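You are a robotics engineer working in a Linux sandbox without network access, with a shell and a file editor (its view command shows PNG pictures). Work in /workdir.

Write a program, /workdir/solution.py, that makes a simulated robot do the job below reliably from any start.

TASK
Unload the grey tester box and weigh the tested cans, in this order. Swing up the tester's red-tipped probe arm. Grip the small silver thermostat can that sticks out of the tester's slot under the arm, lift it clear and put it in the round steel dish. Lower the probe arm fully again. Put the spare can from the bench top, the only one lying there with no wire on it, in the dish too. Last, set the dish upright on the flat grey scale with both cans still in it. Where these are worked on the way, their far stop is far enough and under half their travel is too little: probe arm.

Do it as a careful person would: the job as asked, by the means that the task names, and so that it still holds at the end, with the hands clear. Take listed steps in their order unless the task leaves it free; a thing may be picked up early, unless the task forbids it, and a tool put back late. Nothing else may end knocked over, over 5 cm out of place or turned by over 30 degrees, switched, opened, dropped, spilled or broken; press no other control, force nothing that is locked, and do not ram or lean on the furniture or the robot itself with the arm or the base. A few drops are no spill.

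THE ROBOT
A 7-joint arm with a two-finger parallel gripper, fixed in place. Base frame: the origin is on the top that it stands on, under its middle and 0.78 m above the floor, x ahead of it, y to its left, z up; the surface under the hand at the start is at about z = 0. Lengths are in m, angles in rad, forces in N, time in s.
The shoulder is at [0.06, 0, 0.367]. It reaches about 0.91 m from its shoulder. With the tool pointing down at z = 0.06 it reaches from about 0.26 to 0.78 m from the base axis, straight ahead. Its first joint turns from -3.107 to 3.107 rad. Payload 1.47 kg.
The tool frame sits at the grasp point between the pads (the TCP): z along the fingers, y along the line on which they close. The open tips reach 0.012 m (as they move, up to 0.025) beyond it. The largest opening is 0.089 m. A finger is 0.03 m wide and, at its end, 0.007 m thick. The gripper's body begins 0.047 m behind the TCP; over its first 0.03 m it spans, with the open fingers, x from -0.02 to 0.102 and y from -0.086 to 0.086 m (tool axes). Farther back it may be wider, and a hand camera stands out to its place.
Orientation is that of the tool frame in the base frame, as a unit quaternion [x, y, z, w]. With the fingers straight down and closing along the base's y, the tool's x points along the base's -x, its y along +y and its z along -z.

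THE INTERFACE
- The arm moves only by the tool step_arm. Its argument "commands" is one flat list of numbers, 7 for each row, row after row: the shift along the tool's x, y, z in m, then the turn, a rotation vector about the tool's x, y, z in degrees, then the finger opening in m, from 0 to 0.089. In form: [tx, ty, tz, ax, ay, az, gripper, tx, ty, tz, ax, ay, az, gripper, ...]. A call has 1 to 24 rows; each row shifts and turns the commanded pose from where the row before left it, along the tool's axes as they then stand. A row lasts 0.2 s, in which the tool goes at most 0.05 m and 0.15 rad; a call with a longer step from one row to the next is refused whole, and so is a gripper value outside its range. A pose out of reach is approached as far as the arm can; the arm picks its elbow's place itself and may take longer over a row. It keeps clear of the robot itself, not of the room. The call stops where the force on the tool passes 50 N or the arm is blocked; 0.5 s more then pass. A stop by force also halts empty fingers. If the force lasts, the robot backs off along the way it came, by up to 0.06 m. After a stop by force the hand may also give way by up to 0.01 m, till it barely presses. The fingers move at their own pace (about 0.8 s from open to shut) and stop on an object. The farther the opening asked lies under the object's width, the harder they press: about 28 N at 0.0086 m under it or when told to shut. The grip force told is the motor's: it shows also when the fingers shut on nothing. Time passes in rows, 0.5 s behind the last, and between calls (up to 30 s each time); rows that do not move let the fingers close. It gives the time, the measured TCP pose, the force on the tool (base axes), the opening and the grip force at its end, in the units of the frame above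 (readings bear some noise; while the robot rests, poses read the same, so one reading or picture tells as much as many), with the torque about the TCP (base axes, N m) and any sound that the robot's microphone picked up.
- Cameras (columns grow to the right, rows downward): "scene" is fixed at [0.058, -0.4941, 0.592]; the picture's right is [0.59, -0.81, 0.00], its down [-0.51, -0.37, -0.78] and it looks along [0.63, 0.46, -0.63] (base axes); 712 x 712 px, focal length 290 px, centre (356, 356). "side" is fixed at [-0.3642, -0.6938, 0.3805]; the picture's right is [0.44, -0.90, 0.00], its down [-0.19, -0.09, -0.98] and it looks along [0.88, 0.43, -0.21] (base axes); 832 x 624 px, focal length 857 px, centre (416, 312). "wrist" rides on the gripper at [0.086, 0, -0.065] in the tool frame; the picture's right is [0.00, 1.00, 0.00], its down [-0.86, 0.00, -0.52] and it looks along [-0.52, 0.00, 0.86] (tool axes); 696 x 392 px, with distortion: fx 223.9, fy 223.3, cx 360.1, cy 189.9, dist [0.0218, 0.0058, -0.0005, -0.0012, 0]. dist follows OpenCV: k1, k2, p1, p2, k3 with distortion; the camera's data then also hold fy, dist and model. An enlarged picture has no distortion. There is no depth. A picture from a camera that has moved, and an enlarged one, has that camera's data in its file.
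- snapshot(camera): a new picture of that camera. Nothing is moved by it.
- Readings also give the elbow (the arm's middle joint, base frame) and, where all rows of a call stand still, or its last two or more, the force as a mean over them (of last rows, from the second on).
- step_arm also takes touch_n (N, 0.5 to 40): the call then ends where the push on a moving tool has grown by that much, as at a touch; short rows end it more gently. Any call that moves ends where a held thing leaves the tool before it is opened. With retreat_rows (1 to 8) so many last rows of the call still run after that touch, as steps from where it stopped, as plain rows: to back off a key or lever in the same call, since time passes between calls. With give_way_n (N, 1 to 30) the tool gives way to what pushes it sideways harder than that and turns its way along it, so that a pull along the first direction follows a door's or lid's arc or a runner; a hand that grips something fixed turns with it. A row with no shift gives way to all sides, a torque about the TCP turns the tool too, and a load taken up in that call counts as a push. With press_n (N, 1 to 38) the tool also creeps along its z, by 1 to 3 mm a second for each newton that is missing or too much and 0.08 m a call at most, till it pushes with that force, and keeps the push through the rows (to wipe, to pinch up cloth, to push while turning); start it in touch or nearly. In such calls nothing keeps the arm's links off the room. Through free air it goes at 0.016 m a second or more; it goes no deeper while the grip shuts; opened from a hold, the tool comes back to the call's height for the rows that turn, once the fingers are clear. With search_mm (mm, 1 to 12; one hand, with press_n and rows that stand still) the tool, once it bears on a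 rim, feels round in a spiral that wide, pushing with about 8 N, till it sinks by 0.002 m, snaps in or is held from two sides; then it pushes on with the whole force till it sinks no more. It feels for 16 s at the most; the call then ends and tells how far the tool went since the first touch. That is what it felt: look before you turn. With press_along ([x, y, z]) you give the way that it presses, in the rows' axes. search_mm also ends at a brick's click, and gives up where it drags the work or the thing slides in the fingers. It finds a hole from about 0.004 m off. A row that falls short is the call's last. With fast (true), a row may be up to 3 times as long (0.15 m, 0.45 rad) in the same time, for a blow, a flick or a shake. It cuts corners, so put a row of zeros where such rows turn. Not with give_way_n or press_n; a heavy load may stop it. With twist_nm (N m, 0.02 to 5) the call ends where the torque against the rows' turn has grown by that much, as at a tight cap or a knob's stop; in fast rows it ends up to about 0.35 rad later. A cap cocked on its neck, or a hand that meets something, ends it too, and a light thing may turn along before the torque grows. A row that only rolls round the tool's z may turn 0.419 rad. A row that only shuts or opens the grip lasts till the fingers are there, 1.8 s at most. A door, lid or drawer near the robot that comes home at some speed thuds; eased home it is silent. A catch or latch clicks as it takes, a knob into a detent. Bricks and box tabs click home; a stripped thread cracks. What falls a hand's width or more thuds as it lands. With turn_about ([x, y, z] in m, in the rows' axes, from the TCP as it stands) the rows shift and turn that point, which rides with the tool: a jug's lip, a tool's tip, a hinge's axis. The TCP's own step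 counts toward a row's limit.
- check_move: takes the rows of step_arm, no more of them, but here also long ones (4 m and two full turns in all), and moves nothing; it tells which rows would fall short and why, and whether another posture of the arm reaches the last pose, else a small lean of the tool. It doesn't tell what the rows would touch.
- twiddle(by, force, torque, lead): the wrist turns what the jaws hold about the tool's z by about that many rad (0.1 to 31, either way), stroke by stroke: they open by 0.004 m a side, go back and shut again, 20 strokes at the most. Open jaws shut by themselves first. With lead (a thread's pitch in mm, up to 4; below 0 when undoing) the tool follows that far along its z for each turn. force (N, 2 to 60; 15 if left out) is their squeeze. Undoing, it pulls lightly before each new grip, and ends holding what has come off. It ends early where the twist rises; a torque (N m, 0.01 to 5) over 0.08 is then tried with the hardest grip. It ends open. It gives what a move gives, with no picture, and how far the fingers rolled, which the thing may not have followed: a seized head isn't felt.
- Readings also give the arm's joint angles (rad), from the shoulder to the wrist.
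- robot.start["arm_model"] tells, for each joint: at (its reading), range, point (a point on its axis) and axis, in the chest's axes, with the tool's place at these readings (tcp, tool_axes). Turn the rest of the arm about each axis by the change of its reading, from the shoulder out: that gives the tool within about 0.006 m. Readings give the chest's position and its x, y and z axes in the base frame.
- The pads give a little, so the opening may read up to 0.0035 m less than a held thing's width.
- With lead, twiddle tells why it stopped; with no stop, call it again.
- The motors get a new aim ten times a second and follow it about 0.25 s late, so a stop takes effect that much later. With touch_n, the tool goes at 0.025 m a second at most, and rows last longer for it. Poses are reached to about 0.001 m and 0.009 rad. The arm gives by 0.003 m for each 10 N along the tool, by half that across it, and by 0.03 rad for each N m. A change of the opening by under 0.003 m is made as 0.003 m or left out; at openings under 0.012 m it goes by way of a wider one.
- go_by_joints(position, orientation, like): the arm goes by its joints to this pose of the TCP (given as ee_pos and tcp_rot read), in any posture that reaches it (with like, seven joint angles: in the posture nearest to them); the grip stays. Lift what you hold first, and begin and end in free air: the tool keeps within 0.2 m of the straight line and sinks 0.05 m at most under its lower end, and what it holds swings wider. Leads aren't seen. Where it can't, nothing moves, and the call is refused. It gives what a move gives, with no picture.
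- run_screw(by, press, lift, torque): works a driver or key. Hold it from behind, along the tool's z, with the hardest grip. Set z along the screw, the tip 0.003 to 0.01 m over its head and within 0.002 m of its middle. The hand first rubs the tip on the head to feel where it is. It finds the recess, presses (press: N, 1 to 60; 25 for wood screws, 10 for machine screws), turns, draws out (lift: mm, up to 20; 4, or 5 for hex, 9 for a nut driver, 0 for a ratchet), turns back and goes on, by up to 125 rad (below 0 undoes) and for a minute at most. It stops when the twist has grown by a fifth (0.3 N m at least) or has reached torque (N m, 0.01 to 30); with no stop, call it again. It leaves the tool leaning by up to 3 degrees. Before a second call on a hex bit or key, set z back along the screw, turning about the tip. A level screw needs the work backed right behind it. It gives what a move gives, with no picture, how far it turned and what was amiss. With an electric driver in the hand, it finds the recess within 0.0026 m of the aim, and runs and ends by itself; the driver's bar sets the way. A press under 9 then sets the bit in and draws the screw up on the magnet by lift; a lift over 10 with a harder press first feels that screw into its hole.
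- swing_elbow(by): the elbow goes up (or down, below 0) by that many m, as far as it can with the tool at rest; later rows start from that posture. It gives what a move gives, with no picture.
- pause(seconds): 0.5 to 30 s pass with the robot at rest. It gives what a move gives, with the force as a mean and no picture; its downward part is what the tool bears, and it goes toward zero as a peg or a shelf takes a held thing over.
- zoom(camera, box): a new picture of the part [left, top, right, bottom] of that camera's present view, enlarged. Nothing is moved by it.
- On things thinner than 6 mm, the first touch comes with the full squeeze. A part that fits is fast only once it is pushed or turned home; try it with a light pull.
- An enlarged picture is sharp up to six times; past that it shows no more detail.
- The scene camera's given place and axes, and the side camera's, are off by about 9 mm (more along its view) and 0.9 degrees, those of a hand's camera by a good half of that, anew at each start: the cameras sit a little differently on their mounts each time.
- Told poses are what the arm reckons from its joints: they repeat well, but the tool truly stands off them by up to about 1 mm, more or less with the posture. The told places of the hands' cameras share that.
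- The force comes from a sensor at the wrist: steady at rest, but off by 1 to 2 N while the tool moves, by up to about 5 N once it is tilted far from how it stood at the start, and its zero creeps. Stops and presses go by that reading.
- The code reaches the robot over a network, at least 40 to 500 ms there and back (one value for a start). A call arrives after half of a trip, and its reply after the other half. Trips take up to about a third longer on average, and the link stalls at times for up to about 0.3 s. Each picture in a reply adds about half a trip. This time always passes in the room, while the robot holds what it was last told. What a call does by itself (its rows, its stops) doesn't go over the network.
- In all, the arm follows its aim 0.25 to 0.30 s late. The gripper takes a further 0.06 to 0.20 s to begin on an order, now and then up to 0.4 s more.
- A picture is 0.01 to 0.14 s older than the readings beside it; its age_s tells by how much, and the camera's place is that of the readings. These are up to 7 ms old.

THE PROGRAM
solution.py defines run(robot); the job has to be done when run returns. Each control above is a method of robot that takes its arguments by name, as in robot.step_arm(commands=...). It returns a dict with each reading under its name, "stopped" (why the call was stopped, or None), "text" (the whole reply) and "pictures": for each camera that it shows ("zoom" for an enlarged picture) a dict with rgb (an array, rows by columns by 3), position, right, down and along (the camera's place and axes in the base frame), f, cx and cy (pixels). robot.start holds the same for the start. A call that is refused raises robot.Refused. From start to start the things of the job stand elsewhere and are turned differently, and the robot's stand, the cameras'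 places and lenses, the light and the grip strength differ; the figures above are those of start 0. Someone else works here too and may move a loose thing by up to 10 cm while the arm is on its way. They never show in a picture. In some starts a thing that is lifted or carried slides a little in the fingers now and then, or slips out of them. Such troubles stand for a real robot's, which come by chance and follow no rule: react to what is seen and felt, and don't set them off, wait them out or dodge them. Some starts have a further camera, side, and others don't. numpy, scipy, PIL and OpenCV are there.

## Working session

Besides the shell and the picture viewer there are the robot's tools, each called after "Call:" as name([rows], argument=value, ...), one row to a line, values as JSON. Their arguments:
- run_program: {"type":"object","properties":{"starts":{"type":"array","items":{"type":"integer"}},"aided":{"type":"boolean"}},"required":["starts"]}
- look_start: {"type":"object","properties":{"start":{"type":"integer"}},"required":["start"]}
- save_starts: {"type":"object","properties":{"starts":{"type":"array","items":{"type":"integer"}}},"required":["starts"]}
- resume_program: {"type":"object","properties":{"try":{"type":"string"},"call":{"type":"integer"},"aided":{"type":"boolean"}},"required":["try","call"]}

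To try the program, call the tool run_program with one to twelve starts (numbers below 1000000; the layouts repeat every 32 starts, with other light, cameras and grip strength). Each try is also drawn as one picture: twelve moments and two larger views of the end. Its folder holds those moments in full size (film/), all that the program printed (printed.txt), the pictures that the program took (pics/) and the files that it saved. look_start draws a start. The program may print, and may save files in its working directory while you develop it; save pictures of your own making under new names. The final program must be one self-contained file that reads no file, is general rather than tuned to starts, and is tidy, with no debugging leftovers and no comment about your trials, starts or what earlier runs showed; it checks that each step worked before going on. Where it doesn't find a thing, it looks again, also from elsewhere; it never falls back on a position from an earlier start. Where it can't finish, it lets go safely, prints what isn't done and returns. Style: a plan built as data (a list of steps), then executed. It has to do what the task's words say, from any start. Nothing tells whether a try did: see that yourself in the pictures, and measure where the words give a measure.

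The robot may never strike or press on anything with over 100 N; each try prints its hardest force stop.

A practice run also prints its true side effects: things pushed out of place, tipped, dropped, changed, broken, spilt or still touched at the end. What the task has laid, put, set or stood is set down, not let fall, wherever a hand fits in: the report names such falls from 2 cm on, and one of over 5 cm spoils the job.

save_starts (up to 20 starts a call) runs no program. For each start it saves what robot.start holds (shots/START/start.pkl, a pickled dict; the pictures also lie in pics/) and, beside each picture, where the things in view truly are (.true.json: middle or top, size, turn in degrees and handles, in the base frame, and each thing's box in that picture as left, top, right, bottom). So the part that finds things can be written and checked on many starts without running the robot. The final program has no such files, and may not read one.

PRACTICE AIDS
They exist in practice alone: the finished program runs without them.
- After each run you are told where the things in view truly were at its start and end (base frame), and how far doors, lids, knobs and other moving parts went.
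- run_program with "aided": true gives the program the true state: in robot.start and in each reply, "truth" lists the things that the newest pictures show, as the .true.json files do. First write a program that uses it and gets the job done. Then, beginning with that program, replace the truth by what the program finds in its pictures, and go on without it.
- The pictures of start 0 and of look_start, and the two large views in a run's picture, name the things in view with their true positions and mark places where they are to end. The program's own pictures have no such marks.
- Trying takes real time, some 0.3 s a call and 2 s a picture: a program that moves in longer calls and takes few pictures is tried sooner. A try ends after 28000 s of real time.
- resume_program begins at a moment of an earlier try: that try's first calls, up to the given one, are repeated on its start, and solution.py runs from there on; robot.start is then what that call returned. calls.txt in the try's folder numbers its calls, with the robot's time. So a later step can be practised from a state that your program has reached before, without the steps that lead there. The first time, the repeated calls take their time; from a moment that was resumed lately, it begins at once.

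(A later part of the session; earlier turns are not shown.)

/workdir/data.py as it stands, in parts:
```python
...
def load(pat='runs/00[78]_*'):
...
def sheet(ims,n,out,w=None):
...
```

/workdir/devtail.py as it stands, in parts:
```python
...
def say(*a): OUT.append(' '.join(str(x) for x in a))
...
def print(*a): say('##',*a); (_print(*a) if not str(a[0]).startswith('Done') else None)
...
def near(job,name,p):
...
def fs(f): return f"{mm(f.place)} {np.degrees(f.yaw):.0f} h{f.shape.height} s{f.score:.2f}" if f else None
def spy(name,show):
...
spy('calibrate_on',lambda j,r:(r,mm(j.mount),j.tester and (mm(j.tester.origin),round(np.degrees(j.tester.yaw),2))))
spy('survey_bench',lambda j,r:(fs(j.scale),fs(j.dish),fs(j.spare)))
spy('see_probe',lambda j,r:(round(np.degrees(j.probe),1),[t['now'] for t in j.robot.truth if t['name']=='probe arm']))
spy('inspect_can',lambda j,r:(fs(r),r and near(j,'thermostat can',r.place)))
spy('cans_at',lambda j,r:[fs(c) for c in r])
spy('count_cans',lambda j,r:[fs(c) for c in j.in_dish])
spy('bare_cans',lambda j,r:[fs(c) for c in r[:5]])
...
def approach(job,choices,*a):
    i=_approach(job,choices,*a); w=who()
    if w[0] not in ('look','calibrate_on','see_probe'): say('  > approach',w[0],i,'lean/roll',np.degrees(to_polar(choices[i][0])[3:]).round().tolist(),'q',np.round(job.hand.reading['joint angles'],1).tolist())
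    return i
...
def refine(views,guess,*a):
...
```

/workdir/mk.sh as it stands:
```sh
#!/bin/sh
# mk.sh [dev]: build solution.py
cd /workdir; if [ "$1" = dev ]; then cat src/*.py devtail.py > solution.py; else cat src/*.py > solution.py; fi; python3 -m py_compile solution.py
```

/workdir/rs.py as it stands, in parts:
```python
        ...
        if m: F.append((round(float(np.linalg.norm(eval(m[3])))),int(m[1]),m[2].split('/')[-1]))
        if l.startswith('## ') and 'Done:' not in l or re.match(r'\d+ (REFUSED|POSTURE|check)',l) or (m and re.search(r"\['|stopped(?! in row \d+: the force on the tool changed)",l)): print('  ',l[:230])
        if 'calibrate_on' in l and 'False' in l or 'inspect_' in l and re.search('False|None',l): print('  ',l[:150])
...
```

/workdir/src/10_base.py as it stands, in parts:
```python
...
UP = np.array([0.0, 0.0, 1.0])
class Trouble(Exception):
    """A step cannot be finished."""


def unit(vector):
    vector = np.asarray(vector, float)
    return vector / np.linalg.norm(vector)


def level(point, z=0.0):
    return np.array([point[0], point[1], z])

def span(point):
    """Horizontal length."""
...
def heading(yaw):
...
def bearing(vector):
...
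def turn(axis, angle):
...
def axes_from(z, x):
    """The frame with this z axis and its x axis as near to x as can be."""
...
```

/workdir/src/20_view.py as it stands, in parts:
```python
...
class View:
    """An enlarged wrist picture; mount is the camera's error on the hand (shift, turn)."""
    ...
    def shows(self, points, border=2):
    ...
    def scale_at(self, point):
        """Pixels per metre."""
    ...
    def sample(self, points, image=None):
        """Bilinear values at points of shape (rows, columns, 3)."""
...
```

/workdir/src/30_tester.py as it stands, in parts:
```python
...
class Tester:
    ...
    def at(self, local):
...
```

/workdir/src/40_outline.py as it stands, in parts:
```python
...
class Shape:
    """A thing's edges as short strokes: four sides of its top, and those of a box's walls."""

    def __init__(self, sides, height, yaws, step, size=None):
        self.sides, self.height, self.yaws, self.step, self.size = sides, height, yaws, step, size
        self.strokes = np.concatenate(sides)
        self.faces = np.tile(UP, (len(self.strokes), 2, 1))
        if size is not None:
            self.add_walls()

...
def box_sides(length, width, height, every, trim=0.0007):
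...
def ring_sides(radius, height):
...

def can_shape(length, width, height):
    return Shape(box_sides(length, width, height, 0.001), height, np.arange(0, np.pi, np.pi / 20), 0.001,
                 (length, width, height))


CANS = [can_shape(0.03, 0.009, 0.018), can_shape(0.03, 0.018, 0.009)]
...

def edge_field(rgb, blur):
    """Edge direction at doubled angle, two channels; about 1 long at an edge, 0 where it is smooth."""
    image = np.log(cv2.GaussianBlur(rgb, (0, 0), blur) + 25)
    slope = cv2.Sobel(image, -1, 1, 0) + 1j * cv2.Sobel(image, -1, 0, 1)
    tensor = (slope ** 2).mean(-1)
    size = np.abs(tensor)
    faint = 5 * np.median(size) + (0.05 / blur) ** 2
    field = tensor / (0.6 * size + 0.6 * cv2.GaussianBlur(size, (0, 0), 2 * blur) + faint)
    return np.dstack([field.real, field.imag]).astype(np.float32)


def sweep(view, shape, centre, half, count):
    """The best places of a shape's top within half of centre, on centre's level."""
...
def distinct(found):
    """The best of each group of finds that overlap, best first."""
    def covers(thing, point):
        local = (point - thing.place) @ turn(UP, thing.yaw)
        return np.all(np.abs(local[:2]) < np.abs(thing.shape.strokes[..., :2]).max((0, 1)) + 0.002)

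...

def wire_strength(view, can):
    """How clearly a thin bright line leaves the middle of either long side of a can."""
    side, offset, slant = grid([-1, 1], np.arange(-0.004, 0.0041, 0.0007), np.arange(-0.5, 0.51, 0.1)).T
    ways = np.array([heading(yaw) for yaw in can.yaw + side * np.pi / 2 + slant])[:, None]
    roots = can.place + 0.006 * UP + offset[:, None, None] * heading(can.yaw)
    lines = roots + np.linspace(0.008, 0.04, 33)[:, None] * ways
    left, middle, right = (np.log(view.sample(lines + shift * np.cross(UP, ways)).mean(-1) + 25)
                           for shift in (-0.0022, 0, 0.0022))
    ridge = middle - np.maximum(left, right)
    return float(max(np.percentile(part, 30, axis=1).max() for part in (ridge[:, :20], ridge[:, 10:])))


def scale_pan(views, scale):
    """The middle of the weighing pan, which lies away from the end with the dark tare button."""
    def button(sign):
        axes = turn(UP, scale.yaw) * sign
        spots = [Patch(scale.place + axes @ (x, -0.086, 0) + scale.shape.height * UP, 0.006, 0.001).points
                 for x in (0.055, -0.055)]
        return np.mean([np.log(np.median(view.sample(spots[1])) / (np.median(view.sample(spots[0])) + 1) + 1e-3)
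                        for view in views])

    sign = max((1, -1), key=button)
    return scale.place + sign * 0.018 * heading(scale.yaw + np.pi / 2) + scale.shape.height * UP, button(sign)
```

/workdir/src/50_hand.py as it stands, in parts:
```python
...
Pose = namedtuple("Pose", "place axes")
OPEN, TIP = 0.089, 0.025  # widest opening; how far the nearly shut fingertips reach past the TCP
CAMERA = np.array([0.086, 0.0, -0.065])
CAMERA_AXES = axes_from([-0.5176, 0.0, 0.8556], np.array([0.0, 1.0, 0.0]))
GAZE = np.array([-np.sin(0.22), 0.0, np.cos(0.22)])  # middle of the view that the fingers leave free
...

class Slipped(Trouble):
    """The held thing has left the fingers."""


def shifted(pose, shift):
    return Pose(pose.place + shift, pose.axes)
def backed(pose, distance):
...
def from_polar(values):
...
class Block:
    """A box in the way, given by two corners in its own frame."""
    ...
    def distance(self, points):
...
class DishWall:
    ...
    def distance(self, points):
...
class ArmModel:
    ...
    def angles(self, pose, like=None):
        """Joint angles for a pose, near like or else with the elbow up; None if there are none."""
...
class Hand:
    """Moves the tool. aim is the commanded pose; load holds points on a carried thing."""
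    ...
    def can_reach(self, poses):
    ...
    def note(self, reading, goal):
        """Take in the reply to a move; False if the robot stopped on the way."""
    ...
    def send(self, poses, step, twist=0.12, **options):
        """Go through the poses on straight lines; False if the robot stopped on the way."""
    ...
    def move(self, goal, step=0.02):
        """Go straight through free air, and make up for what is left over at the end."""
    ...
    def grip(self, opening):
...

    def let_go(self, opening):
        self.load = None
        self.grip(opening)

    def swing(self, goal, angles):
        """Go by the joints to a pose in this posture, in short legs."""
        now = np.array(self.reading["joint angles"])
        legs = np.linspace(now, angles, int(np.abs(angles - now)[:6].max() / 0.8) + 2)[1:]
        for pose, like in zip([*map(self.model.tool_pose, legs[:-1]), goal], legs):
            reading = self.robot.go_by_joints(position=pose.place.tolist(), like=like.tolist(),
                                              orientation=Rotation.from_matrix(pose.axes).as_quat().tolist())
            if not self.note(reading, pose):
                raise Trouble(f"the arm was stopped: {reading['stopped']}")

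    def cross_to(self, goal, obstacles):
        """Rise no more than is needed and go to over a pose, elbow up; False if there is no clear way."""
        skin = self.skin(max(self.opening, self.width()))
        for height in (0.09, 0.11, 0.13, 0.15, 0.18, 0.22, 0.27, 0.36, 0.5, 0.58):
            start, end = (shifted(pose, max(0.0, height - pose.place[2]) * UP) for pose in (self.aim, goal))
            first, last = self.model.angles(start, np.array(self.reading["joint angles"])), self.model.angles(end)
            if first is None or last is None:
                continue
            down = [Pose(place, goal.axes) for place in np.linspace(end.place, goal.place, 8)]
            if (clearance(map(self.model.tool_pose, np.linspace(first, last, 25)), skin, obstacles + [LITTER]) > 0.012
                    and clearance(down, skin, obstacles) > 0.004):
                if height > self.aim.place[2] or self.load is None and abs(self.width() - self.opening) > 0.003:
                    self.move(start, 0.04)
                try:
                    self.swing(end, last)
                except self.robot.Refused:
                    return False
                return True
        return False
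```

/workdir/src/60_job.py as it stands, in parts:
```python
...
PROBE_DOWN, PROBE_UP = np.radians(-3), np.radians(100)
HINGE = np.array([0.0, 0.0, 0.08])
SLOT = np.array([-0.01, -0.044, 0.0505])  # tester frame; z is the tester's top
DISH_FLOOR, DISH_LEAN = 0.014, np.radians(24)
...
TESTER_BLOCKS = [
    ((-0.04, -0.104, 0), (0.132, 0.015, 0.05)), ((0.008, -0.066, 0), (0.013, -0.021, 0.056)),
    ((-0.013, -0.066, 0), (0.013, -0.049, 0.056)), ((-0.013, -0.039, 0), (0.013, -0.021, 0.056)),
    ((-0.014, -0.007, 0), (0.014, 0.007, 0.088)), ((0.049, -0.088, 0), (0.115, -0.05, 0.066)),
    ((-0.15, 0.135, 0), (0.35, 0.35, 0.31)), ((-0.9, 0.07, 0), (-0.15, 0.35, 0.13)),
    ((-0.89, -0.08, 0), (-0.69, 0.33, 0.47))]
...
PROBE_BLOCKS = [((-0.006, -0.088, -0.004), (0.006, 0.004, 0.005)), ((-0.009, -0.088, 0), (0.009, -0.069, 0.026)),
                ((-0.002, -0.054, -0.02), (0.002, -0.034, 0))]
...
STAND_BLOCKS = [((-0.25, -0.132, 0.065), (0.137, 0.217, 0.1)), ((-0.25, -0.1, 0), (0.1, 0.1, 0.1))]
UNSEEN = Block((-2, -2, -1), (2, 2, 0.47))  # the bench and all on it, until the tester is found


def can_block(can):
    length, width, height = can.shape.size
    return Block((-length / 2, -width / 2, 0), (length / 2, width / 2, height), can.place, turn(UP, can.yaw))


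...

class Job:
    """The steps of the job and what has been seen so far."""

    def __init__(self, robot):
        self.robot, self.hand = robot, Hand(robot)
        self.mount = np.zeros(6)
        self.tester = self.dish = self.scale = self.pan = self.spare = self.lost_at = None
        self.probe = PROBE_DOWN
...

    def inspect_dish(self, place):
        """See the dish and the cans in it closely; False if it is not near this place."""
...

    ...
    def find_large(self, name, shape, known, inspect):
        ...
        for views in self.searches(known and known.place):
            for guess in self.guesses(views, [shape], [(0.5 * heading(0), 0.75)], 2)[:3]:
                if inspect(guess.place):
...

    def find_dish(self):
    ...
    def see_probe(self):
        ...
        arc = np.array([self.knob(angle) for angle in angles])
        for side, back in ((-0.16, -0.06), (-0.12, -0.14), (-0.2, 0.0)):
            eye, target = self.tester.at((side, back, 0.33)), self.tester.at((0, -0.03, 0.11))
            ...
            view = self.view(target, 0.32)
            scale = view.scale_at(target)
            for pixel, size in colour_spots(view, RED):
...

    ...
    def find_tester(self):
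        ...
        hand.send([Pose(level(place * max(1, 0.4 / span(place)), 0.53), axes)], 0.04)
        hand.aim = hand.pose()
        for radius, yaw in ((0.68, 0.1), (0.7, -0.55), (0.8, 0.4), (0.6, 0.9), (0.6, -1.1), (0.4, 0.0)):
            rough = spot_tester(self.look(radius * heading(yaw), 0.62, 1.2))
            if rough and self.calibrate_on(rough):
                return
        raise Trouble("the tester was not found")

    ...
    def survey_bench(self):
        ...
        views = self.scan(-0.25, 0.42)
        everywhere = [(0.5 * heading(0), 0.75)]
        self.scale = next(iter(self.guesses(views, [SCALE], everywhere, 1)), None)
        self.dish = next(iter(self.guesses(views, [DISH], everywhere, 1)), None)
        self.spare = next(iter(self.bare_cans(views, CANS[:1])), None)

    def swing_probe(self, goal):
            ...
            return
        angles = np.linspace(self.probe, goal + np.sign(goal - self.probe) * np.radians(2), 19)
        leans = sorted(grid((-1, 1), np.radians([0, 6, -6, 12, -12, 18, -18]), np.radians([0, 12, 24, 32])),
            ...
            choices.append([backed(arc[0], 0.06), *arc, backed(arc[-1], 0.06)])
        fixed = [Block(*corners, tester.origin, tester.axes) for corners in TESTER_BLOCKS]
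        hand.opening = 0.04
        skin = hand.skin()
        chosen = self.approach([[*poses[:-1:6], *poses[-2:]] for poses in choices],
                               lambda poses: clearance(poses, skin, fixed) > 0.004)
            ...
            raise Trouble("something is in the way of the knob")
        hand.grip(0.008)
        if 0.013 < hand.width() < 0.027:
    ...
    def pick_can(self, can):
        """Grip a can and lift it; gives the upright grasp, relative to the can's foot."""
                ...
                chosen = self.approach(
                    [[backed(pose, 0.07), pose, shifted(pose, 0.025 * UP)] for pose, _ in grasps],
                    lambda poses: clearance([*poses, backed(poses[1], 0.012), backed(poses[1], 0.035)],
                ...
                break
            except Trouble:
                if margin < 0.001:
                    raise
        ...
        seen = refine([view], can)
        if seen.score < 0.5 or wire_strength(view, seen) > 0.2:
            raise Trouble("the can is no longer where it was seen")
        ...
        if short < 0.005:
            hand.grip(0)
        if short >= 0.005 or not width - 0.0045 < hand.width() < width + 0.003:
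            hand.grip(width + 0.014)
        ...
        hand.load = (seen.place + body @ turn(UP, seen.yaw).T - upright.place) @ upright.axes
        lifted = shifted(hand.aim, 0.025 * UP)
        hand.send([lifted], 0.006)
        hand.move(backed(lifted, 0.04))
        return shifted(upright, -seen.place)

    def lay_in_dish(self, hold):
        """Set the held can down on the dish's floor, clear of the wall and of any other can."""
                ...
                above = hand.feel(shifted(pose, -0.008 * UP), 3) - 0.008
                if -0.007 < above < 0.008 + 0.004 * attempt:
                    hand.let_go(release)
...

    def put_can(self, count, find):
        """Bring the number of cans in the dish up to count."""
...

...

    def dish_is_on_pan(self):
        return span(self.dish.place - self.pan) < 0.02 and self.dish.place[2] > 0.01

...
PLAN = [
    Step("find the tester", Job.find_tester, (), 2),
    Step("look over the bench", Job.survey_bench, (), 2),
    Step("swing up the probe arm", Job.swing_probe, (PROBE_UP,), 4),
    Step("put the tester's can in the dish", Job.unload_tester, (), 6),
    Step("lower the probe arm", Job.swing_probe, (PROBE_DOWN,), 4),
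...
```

```bash
cd /workdir && cat > vw.py <<'E'
"""vw.py rundir ncol width n... : sheet of logged views by call number (or tag word)"""
import sys
from data import *
d=list(load('runs/'+sys.argv[1]).values())[0]
sel=[v for v in d['views'] if str(v['n']) in sys.argv[4:] or any(w in v['tag'].split()[:3] for w in sys.argv[4:])]
ims=[]
for v in sel:
    im=v['rgb'].copy(); cv2.putText(im,f"{v['n']} {v['tag'][:40]}",(5,18),0,0.55,(255,255,0),1); ims.append(im)
print([v['n'] for v in sel]); sheet(ims,int(sys.argv[2]),'v/a.jpg',int(sys.argv[3]))
E
python3 vw.py 011_start6 2 696 pick_can 79 138 195; python3 - <<'E'
from data import *
d=list(load('runs/011_start6').values())[0]
for v in d['views']:
    if v['n'] in (85,138,143,195,201): print(v['n'],[t for t in v['truth'] if t['name']=='thermostat can' and t['centre'][2]>0.04])
E
```

```text
[79, 85, 138, 143, 195, 201, 309]
85 [{'name': 'thermostat can', 'centre': [0.615, 0.205, 0.06], 'size': [0.03, 0.009, 0.018], 'yaw': 0.0, 'tilt': 0, 'foot_top_z': [0.051, 0.069]}]
138 [{'name': 'thermostat can', 'centre': [0.615, 0.205, 0.065], 'size': [0.03, 0.009, 0.018], 'yaw': 0.0, 'tilt': 18, 'foot_top_z': [0.052, 0.079]}]
143 [{'name': 'thermostat can', 'centre': [0.615, 0.205, 0.065], 'size': [0.03, 0.009, 0.018], 'yaw': 0.0, 'tilt': 18, 'foot_top_z': [0.052, 0.079]}]
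195 [{'name': 'thermostat can', 'centre': [0.617, 0.205, 0.066], 'size': [0.03, 0.009, 0.018], 'yaw': 0.0, 'tilt': 26, 'foot_top_z': [0.051, 0.081]}]
201 [{'name': 'thermostat can', 'centre': [0.617, 0.205, 0.066], 'size': [0.03, 0.009, 0.018], 'yaw': 0.0, 'tilt': 26, 'foot_top_z': [0.051, 0.081]}]
```

View /workdir/v/a.jpg

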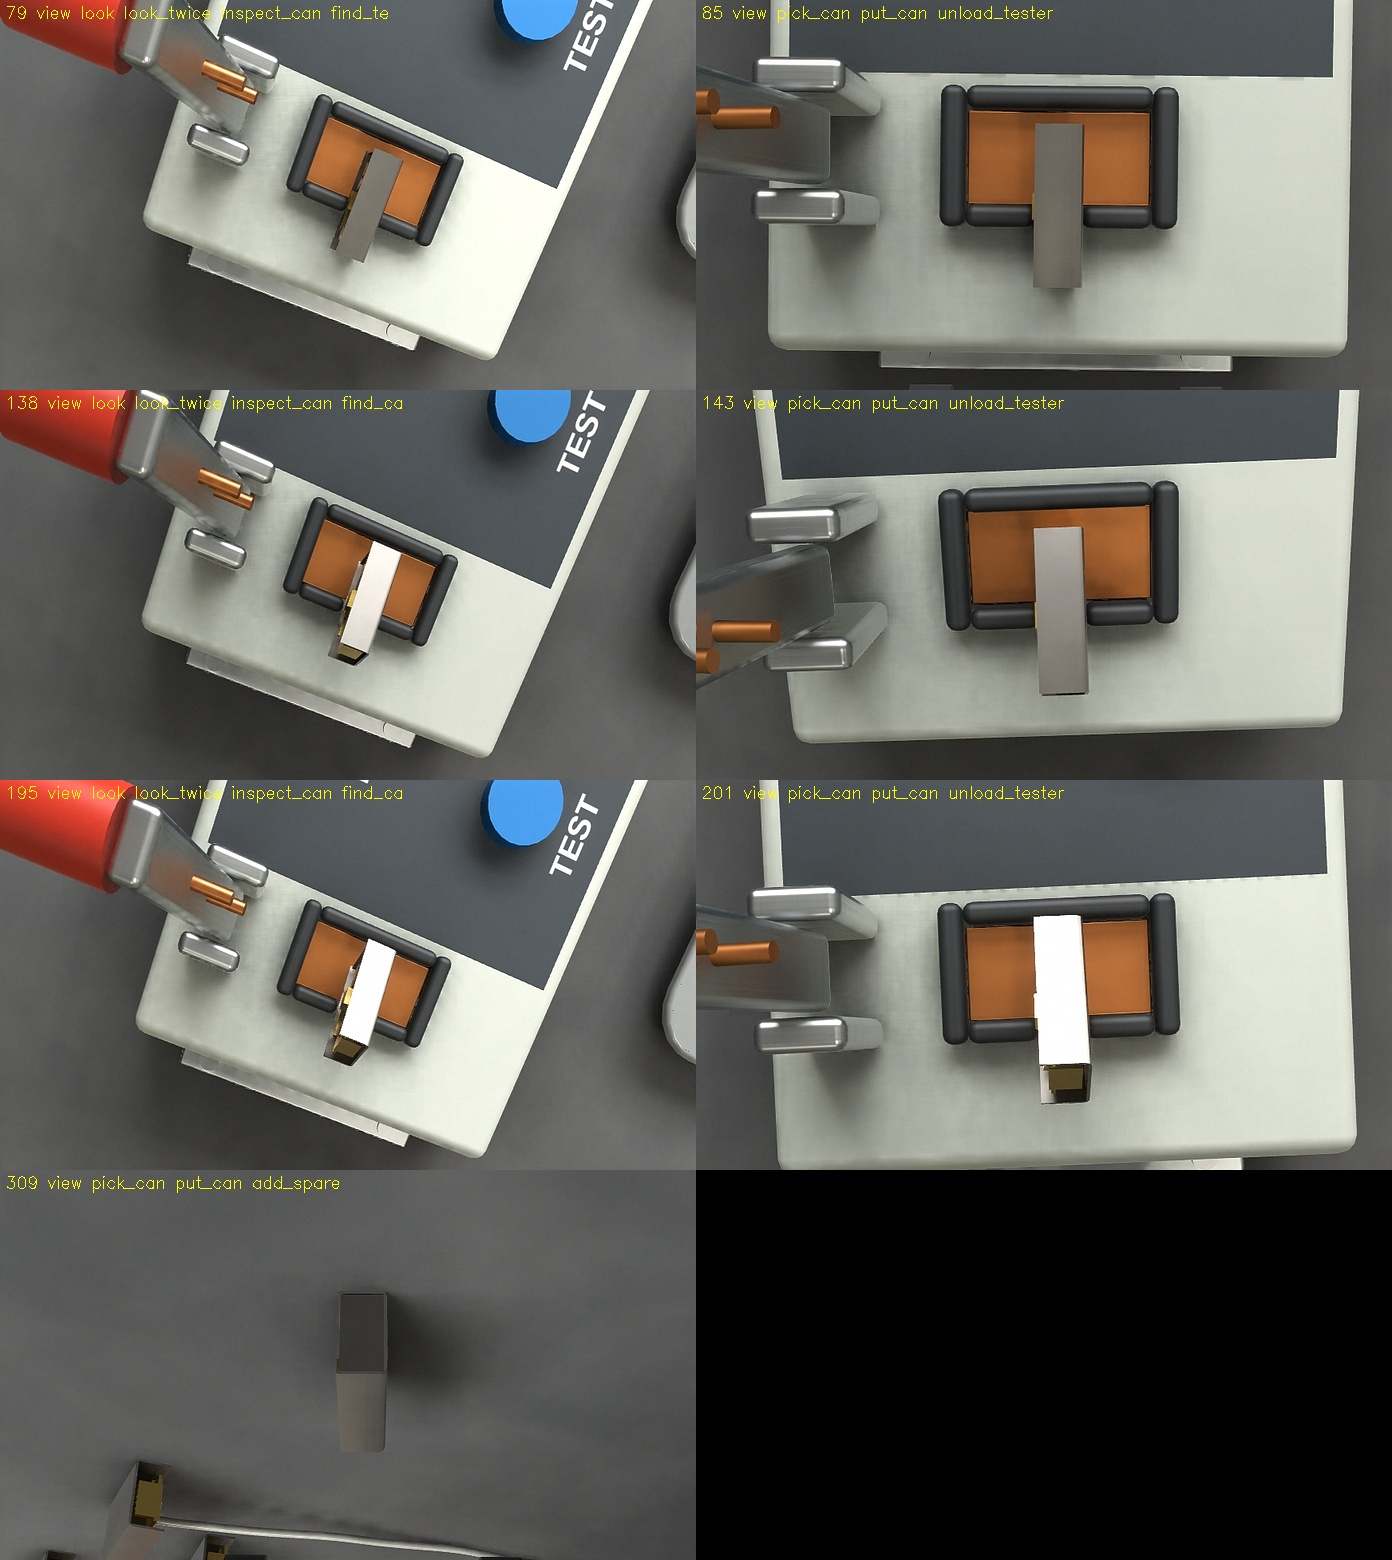

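```bash
cd /workdir && sed -n 86,91p runs/011_start6/calls.txt; cat > solution.py <<'E'
import numpy as np
from scipy.spatial.transform import Rotation as R
def run(robot):
    A=R.from_quat(robot.start['tcp_rot']).as_matrix()
    for i in range(14):
        r=robot.step_arm(commands=[*(A.T@np.array([0,0,0.002])),0,0,0,0.0])
        z=robot.zoom(camera='wrist',box=[280,150,440,300]) if i%2 else {}
        c=[(t['centre'],t['yaw'],t['tilt']) for t in z.get('truth',[]) if t['name']=='thermostat can' and t['centre'][2]>0.04]
        print(np.round(np.array(r['ee_pos'])*1000,1).tolist(),r['force'],r['wrist_torque'],r['opening'],r['grip_force'],c,r['stopped'] or '')
E
```

```text
86 120.1 s step_arm
87 122.8 s step_arm
88 124.0 s step_arm
89 125.6 s step_arm
90 126.7 s step_arm
91 128.2 s step_arm
```

Call:
resume_program(try="011_start6", call=88, aided=true)

```text
start 6: the program ran to its end; ended at 137 s after 21 calls; force stops 0; side effects: spare can is still touched; picture: runs/012_start6/film.png
truly, at the start (base frame, m): probe arm middle [0.625, 0.195, 0.081], turned to -3.0 degrees (shut -3.0, open 100.0); thermostat can middle [0.615, 0.205, 0.06], turned 0.0 degrees; steel parts dish middle [0.495, -0.051, 0.021], turned -12.0 degrees; thermostat can middle [0.24, 0.046, 0.009], turned -61.0 degrees; counting scale pan top [0.729, 0.003, 0.018], turned 0.0 degrees; thermostat middle [0.259, 0.135, 0.009], turned 92.0 degrees; thermostat middle [0.226, 0.173, 0.009], turned 97.0 degrees; lead wire middle [0.025, 0.129, 0.002]; lead wire middle [-0.007, 0.159, 0.002]; lead wire middle [0.033, 0.195, 0.002]; thermostat middle [0.266, 0.209, 0.009], turned 91.0 degrees; thermostat middle [0.214, 0.243, 0.009], turned 99.0 degrees; sleeve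 middle [0.361, 0.173, 0.006], turned 104.0 degrees; sleeve middle [0.339, 0.197, 0.002], turned 62.0 degrees; thermostat middle [0.249, 0.277, 0.009], turned 82.0 degrees; lead wire middle [-0.019, 0.232, 0.002]
truly, at the end (base frame, m): probe arm middle [0.625, 0.263, 0.132], turned to 100.0 degrees (shut -3.0, open 100.0); thermostat can middle [0.615, 0.204, 0.086], turned 0.0 degrees; steel parts dish middle [0.495, -0.051, 0.021], turned -12.0 degrees; thermostat can middle [0.24, 0.046, 0.009], turned -61.0 degrees; counting scale pan top [0.729, 0.003, 0.018], turned 0.0 degrees; test key middle [0.685, 0.18, 0.055], slid to -0.0 (shut 0.0, open 0.004); tester power switch middle [0.73, 0.17, 0.058], slid to 0.0 (shut 0.0, open 0.018); sleeve middle [0.421, 0.212, 0.005], turned -92.0 degrees; sleeve middle [0.413, 0.214, 0.007], turned 37.0 degrees; marker pen middle [0.809, 0.18, 0.009], turned 90.0 degrees; sleeve middle [0.401, 0.243, 0.005], turned -94.0 degrees; sleeve middle [0.381, 0.197, 0.019], turned 17.0 degrees; sleeve middle [0.384, 0.243, 0.006], turned -92.0 degrees; insulating tape middle [0.799, 0.31, 0.01], turned 0.0 degrees; sleeve middle [0.377, 0.235, 0.009], turned -29.0 degrees; sleeve middle [0.374, 0.223, 0.006], turned -89.0 degrees
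truly, parts that move: probe arm turns from -3 (shut) to 100 (open) degrees: -3 at the start, -3 to 100 on the way, 100 at the end; test key slides from 0 (shut) to 4 (open) mm: -0 at the start, -0 to -0 on the way, -0 at the end; tester power switch slides from 0 (shut) to 18 (open) mm: 0 at the start, 0 to 0 on the way, 0 at the end; top second small parts cabinet drawer slides from 0 (shut) to 125 (open) mm: 0 at the start, 0 to 0 on the way, 0 at the end; top left small parts cabinet drawer slides from 0 (shut) to 125 (open) mm: 0 at the start, 0 to 0 on the way, 0 at the end; top third small parts cabinet drawer slides from 0 (shut) to 125 (open) mm: 0 at the start, 0 to 0 on the way, 0 at the end; second second small parts cabinet drawer slides from 0 (shut) to 125 (open) mm: 0 at the start, 0 to 0 on the way, 0 at the end; second left small parts cabinet drawer slides from 0 (shut) to 125 (open) mm: 0 at the start, 0 to 0 on the way, 0 at the end
[602.2, 204.0, 81.8] [1.6, 3.2, -4.0] [0.11, -0.05, -0.03] 0.0091 28.0 [] 
[602.2, 204.0, 81.9] [3.2, 4.0, -7.6] [0.11, -0.06, -0.01] 0.0091 28.2 [([0.615, 0.205, 0.06], 0.0, 0)] 
[602.2, 204.0, 82.0] [4.0, 4.3, -9.3] [0.14, -0.07, 0.0] 0.0091 27.5 [] 
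[602.1, 204.0, 82.2] [5.8, 5.2, -13.0] [0.16, -0.07, -0.04] 0.0091 27.9 [([0.615, 0.205, 0.06], 0.0, 0)] 
[601.8, 204.1, 83.1] [6.2, 5.4, -14.8] [0.16, -0.05, -0.02] 0.0091 28.0 [] 
[601.1, 204.0, 85.1] [6.1, 5.4, -15.2] [0.17, -0.06, -0.03] 0.0091 28.0 [([0.614, 0.205, 0.063], 0.0, 0)] 
[601.0, 204.0, 85.4] [6.9, 5.6, -17.7] [0.18, -0.06, -0.04] 0.0091 27.8 [] 
[600.5, 204.2, 87.2] [6.2, 5.2, -17.7] [0.22, 0.0, -0.02] 0.0091 27.7 [([0.613, 0.205, 0.065], 0.0, 1)] 
[600.2, 204.0, 87.8] [6.0, 5.5, -19.0] [0.21, -0.01, -0.06] 0.0091 27.7 [] 
[600.3, 203.8, 89.7] [6.0, 5.5, -18.9] [0.23, 0.01, -0.06] 0.0091 27.5 [([0.613, 0.205, 0.066], 0.0, 5)] 
[602.2, 203.3, 104.1] [0.1, 0.2, -0.6] [0.0, -0.07, 0.0] 0.0091 27.4 [] 
[601.7, 203.3, 105.6] [0.0, -0.4, -0.5] [0.06, -0.05, 0.04] 0.0091 28.0 [([0.615, 0.204, 0.082], 0.0, 5)] 
[601.7, 203.4, 107.5] [-0.2, -0.2, -0.5] [0.03, -0.07, 0.03] 0.0091 27.7 [] 
[601.8, 203.1, 109.5] [0.1, -0.3, -0.5] [0.05, -0.04, 0.03] 0.0091 27.7 [([0.615, 0.204, 0.086], 0.0, 5)]
```

```bash
cd /workdir
python3 - <<'E'
s=open('src/50_hand.py').read()
s=s.replace('''    def let_go(self, opening):''','''    def take(self, opening):
        """Shut the fingers on a thing, and follow where it draws the hand along their closing line."""
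        before, line = self.pose().place, self.aim.axes[:, 1]
        self.grip(opening)
        self.send([shifted(self.aim, line * np.dot(self.pose().place - before, line))], 1.0)

    def let_go(self, opening):''')
s=s.replace('''    def swing(self, goal, angles):
        """Go by the joints to a pose in this posture, in short legs."""
        now = np.array(self.reading["joint angles"])
        legs = np.linspace(now, angles, int(np.abs(angles - now)[:6].max() / 0.8) + 2)[1:]
        for pose, like in zip([*map(self.model.tool_pose, legs[:-1]), goal], legs):
            reading = self.robot.go_by_joints(position=pose.place.tolist(), like=like.tolist(),
                                              orientation=Rotation.from_matrix(pose.axes).as_quat().tolist())
            if not self.note(reading, pose):
                raise Trouble(f"the arm was stopped: {reading['stopped']}")
''','''    def swing(self, goal, angles, leg=0.8):
        """Go by the joints to a pose in this posture, leg by leg; False if the robot finds no way."""
        now = np.array(self.reading["joint angles"])
        legs = np.linspace(now, angles, int(np.abs(angles - now)[:6].max() / leg) + 2)[1:]
        for pose, like in zip([*map(self.model.tool_pose, legs[:-1]), goal], legs):
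            try:
                reading = self.robot.go_by_joints(position=pose.place.tolist(), like=like.tolist(),
                                                  orientation=Rotation.from_matrix(pose.axes).as_quat().tolist())
            except self.robot.Refused:
                return False
            if not self.note(reading, pose):
                raise Trouble(f"the arm was stopped: {reading['stopped']}")
        return True
''')
s=s.replace('''                try:
                    self.swing(end, last)
                except self.robot.Refused:
                    return False
                return True
''','''                return self.swing(end, last)
''')
open('src/50_hand.py','w').write(s)

s=open('src/60_job.py').read()
a=s.index('class Job:'); b=s.index('    def inspect_dish(')
s=s[:a]+'''def gazing(eye, target):
    """The pose that puts the camera at eye, with target in the part of its view above the fingers."""
    axes = axes_from(target - eye, level(eye)) @ axes_from(GAZE, heading(0)).T
    return Pose(eye - axes @ CAMERA, axes)


class Job:
    """The steps of the job and what has been seen so far."""

    def __init__(self, robot):
        self.robot, self.hand = robot, Hand(robot)
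        self.mount = np.zeros(6)
        self.tester = self.dish = self.scale = self.pan = self.lost_at = None
        self.probe = PROBE_DOWN
        self.on_bench, self.in_dish, self.cans_taken = [], [], 0

    # -- getting about

    def furniture(self):
        stand = [Block(*corners) for corners in STAND_BLOCKS]
        if self.tester is None:
            return stand + [UNSEEN]
        return stand + [Block(*corners, self.tester.origin, self.tester.axes) for corners in TESTER_BLOCKS]

    def obstacles(self, dish=True):
        things = self.furniture()
        if self.tester:
            swung = turn(self.tester.side, -self.probe) @ self.tester.axes
            things += [Block(*corners, self.tester.at(HINGE), swung) for corners in PROBE_BLOCKS]
        if self.scale:
            things.append(block_round(self.scale))
        if self.dish and dish:
            things += [DishWall(self.dish.place), *map(block_round, self.in_dish)]
        return things

    def approach(self, choices, clear=lambda poses: True):
        """Go to the first pose of the first choice (a list of poses) that is clear and in reach."""
        hand, tries = self.hand, 0
        for index, poses in enumerate(choices):
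            if tries < 20 and all(map(hand.model.at_ease, poses)) and clear(poses):
                tries += 1
                if hand.cross_to(poses[0], self.obstacles()) and hand.can_reach(poses):
                    hand.move(poses[0], 0.04)
                    return index
        raise OutOfReach("no clear pose is in reach")

    # -- looking

    def view(self, target, width):
        """An enlarged wrist picture that spans this width at the target."""
        lens = self.robot.start["pictures"]["wrist"]
        place, axes = self.hand.pose()
        local = ((target - place) @ axes - CAMERA) @ CAMERA_AXES
        size = np.array(lens["rgb"].shape[1::-1])
        half = size / size[0] * np.clip(width / 2 * lens["f"] / local[2], 60, 205)
        middle = np.clip((lens["cx"], lens["cy"]) + lens["f"] * local[:2] / local[2], half, size - half)
        box = [int(value) for value in (*(middle - half), *(middle + half))]
        return View(self.robot.zoom(camera="wrist", box=box)["pictures"]["zoom"], self.mount)

    def look_from(self, eyes, target, width):
        """A view of the target from the first of these places that the camera can get to."""
        if self.hand.load is None:
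            self.hand.opening = OPEN
        self.approach([[gazing(eye, target)] for eye in eyes])
        return self.view(target, width)

    def look(self, target, height, width, aside=0.0):
        """A view from this height, as nearly from above the target as the arm can."""
        over = level(target) + aside * unit(np.cross(UP, target))
        rings = ((0.42, 0.8, 0), (0.46, 0.74, 0), (0.5, 0.68, 0.06), (0.5, 0.6, 0.15), (0.5, 0.6, 0.3))
        return self.look_from([unit(over) * np.clip(span(over), nearest, farthest) + (height + rise) * UP
                               for nearest, farthest, rise in rings], target, width)

    def look_twice(self, target, height, width):
        return [self.look(target, height, width, aside) for aside in (-0.035, 0.035)]

    def scan(self, back, height):
        """Overlapping views along the bench, on the line this far back of the tester's hinge."""
        base = self.tester.local(np.zeros(3))[0]
        sides = np.linspace(0.1, base + 0.26, max(2, int(np.ceil((-0.16 - base) / 0.17)) + 1))
        targets = [self.tester.at((side, back, 0)) for side in sides]
        return [self.look(target, height, 1.0) for target in targets if abs(bearing(target)) < 1.4]

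    def searches(self, near):
        """Ever wider sets of fresh views, starting about the place where a thing was."""
        if near is not None:
            yield self.look_twice(level(near), 0.4, 0.75)
        for back, height in ((-0.25, 0.42), (-0.1, 0.45), (-0.38, 0.38), (-0.2, 0.55)):
            yield self.scan(back, height)

    def foot_under(self, point):
        """Where a can that fell from this point would come to rest."""
        if self.dish and span(point - self.dish.place) < 0.065:
            return level(point, self.dish.place[2] + DISH_FLOOR)
        if Block(*TESTER_BLOCKS[0]).distance(level(self.tester.local(point), 0.02)[None]) < 0:
            return level(point, SLOT[2])
        if self.scale and block_round(self.scale).distance(level(point, 0.009)[None]) < 0:
            return level(point, SCALE.height)
        return level(point)

    def weigh_up(self, thing):
        """Lower the score of a find on the bench whose edges may well be the furniture's."""
        room = min(block.distance(level(thing.place, 0.005)[None]) for block in self.furniture())
        doubtful = thing.place[2] < 0.01 and room < min(thing.shape.size[:2]) / 2 + 0.008
        return thing._replace(score=thing.score - 0.25 * doubtful - 0.25 * (doubtful and room < 0))

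    def guesses(self, views, shapes, levels=(BENCH,), count=2):
        """Likely places of a thing anywhere in these views, best first."""
        return distinct([self.weigh_up(refine([view], guess, 2 * shape.step)) for view in views for shape in shapes
                         for centre, half in levels for guess in sweep(view, shape, centre, half, count)])

    def bare_cans(self, views, dropped=False):
        """What look like cans in these views, first those with no wire."""
        levels = [BENCH]
        if dropped:
            levels.append((self.tester.at((0.045, -0.045, SLOT[2])), 0.1))
            levels += [(self.scale.place + SCALE.height * UP, 0.14)] if self.scale else []
        cans = [can for can in self.guesses(views, CANS if dropped else CANS[:1], levels, 12)
                if can.score > 0.55 and abs(self.foot_under(can.place)[2] - can.place[2]) < 0.002]
        return sorted(cans, key=lambda can: wire_strength(views, can) > 0.12)

    def inspect_cans(self, foot, half):
        """The cans with no wire that a close look finds about this place, best first."""
        views = self.look_twice(foot + 0.01 * UP, foot[2] + 0.27, 0.2)
        cans = distinct([self.weigh_up(refine(views, guess, 0.002)) for view in views for shape in CANS
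                         for guess in sweep(view, shape, foot, half, 4)])
        return [can for can in cans if can.score > 0.67 and wire_strength(views, can) < 0.15]

    def find_can(self, near, others=()):
        """A can with no wire that is none of these others; the search begins at near."""
        def is_new(can):
            apart = not self.dish or span(can.place - self.dish.place) > 0.06
            return apart and all(span(can.place - other.place) > 0.012 for other in others)

        def places():
            if near is not None:
                yield self.foot_under(near), 0.04
            tried = []
            for number, views in enumerate(self.searches(near)):
                cans = filter(is_new, self.bare_cans(views, self.lost_at is not None or number > 1))
                for can in [can for can in cans if sum(span(can.place - old) < 0.008 for old in tried) < 2][:4]:
                    tried.append(can.place)
                    yield can.place, 0.015

        for foot, half in places():
            for can in filter(is_new, self.inspect_cans(foot, half)):
                return can
        raise Trouble("no can without a wire was found")

'''+s[b:]
s=s.replace('''def can_block(can):
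    length, width, height = can.shape.size
    return Block((-length / 2, -width / 2, 0), (length / 2, width / 2, height), can.place, turn(UP, can.yaw))
''','''def block_round(thing):
    length, width, height = thing.shape.size
    return Block((-length / 2, -width / 2, 0), (length / 2, width / 2, height), thing.place, turn(UP, thing.yaw))
''').replace('can_block','block_round')
s=s.replace('''until the tester is found
''','''until the tester is found
BENCH = (np.array([0.5, 0.0, 0.0]), 0.75)  # where to search: middle and half width
''')
s=s.replace("self.guesses(views, [shape], [(0.5 * heading(0), 0.75)], 2)[:3]","self.guesses(views, [shape])[:3]")
a=s.index('        for side, back in ((-0.16, -0.06)'); b=s.index('            scale = view.scale_at(target)')
s=s[:a]+'''        target = self.tester.at((0, -0.03, 0.11))
        eyes = [self.tester.at((side, back, z)) for z in (0.33, 0.41)
                for side, back in ((-0.16, -0.06), (0.14, -0.08), (-0.1, -0.17), (0.08, -0.17))]
        for first in range(4):
            view = self.look_from(eyes[first:], target, 0.32)
'''+s[b:]
s=s.replace('''        hand.aim = hand.pose()
        for radius, yaw in ((0.68''','''        hand.aim = hand.pose()
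        for radius, yaw in ((0.55, 0.0), (0.5, bearing(place)), (0.45, 0.3), (0.45, -0.3)):
            upright = from_polar([radius, yaw, 0.53, 0.0, -0.22, 0.0])
            if hand.swing(upright, hand.model.angles(upright), np.inf):
                break
        for radius, yaw in ((0.68''')
s=s.replace('''        everywhere = [(0.5 * heading(0), 0.75)]
        self.scale = next(iter(self.guesses(views, [SCALE], everywhere, 1)), None)
        self.dish = next(iter(self.guesses(views, [DISH], everywhere, 1)), None)
        self.spare = next(iter(self.bare_cans(views, CANS[:1])), None)
''','''        self.scale = next(iter(self.guesses(views, [SCALE])), None)
        self.dish = next(iter(self.guesses(views, [DISH])), None)
        self.on_bench = self.bare_cans(views)
''')
s=s.replace("goal + np.sign(goal - self.probe) * np.radians(2), 19)","goal - np.radians(4) * (goal == PROBE_DOWN), 19)")
s=s.replace('''        fixed = [Block(*corners, tester.origin, tester.axes) for corners in TESTER_BLOCKS]
        hand.opening = 0.04
        skin = hand.skin()
''','''        hand.opening = 0.04
        skin, fixed = hand.skin(), self.furniture()
''')
s=s.replace("hand.grip(0.008)","hand.take(0.008)").replace("            hand.grip(0)\n","            hand.take(0)\n")
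s=s.replace("except Trouble:\n                if margin","except OutOfReach:\n                if margin")
s=s.replace("shifted(pose, 0.025 * UP)] for pose, _ in grasps]","shifted(pose, 0.035 * UP)] for pose, _ in grasps]")
s=s.replace("wire_strength(view, seen) > 0.2","wire_strength([view], seen) > 0.2")
s=s.replace('''        lifted = shifted(hand.aim, 0.025 * UP)
        hand.send([lifted], 0.006)
        hand.move(backed(lifted, 0.04))
''','''        lifted = shifted(hand.aim, 0.035 * UP)
        in_slot = span(can.place - self.tester.at(SLOT)) < 0.012
        hand.send([lifted], 0.0006 if in_slot else 0.006)  # a tight seat lets go only under a slow pull
        hand.move(backed(lifted, 0.03))
''')
s=s.replace("0.008 + 0.004 * attempt","0.013 + 0.003 * attempt")
a=s.index('    def put_can('); b=s.index('    def dish_is_on_pan')
s=s[:a]+'''    def put_can(self, count, origin, others=()):
        """Fetch a can from origin, or from where it was lost, so that the dish holds count cans."""
        self.find_dish()
        if self.cans_taken < count or len(self.in_dish) < count:
            can = self.find_can(origin if self.lost_at is None else self.lost_at, others)
            try:
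                self.lay_in_dish(self.pick_can(can))
            except Slipped:
                self.cans_taken, self.lost_at = count, self.hand.pose().place
                raise
            self.cans_taken, self.lost_at = count, self.dish.place
            self.find_dish()
        if len(self.in_dish) < count:
            raise Trouble("the can is not seen in the dish")
        self.lost_at = None

    def unload_tester(self):
        self.put_can(1, self.tester.at(SLOT), self.on_bench)

    def add_spare(self):
        self.put_can(2, self.on_bench[0].place if self.on_bench else None)

'''+s[b:]
open('src/60_job.py','w').write(s)

s=open('src/10_base.py').read()
s=s.replace('''    """A step cannot be finished."""
''','''    """A step cannot be finished."""


class OutOfReach(Trouble):
    """None of the poses that would do is clear and in reach."""


class Slipped(Trouble):
    """The held thing has left the fingers."""
''')
open('src/10_base.py','w').write(s)
s=open('src/50_hand.py').read()
s=s.replace('''class Slipped(Trouble):
    """The held thing has left the fingers."""


''','')
open('src/50_hand.py','w').write(s)

s=open('src/40_outline.py').read()
s=s.replace('''    def __init__(self, sides, height, yaws, step, size=None):
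        self.sides, self.height, self.yaws, self.step, self.size = sides, height, yaws, step, size
''','''    def __init__(self, sides, size, yaws, step, walls=False):
        self.sides, self.size, self.height, self.yaws, self.step = sides, size, size[2], yaws, step
''').replace("if size is not None:","if walls:")
a=s.index('def can_shape'); b=s.index('def edge_field')
s=s[:a]+'''CANS = [Shape(box_sides(*size, 0.001), size, np.arange(0, np.pi, np.pi / 20), 0.001, walls=True)
        for size in ((0.03, 0.009, 0.018), (0.03, 0.018, 0.009))]
DISH = Shape(ring_sides(0.0745, 0.041), (0.149, 0.149, 0.042), [0.0], 0.002)
SCALE = Shape(box_sides(0.17, 0.22, 0.018, 0.003, 0.018), (0.17, 0.22, 0.018), np.arange(0, np.pi, np.pi / 48), 0.005)


'''+s[b:]
s=s.replace("np.abs(thing.shape.strokes[..., :2]).max((0, 1)) + 0.002","np.divide(thing.shape.size[:2], 2) + 0.002")
s=s.replace("def wire_strength(view, can):","def wire_strength(views, can):")
a=s.index('    left, middle, right = ('); b=s.index('def scale_pan')
s=s[:a]+'''    strengths = [0.0]
    for view in views:
        if view.shows(can.place, -30):
            left, middle, right = (np.log(view.sample(lines + shift * np.cross(UP, ways)).mean(-1) + 25)
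                                   for shift in (-0.0022, 0, 0.0022))
            ridge = middle - np.maximum(left, right)
            strengths += [np.percentile(part, 30, axis=1).max() for part in (ridge[:, :20], ridge[:, 10:])]
    return float(max(strengths))


'''+s[b:]
open('src/40_outline.py','w').write(s)

s=open('devtail.py').read()
s=s.replace("spy('survey_bench',lambda j,r:(fs(j.scale),fs(j.dish),fs(j.spare)))","_sb=PLAN[1].action\ndef survey(j): _sb(j); say('  > survey',fs(j.scale),fs(j.dish))\nPLAN[1]=PLAN[1]._replace(action=survey)")
s=s.replace("spy('inspect_can',lambda j,r:(fs(r),r and near(j,'thermostat can',r.place)))","spy('inspect_cans',lambda j,r:([fs(c) for c in r],near(j,'thermostat can',r[0].place) if r else None))")
s=s.replace("spy('cans_at',lambda j,r:[fs(c) for c in r])\n","")
s=s.replace("not in ('look',","not in ('look','look_from',")
open('devtail.py','w').write(s)
E
sed -i 's/REFUSED|POSTURE|check/REFUSED|check/' rs.py; ./mk.sh dev && python3 -c "
import importlib.util,sys
import solution"; python3 -m pyflakes solution.py 2>/dev/null | head
```

```text
(no output)
```

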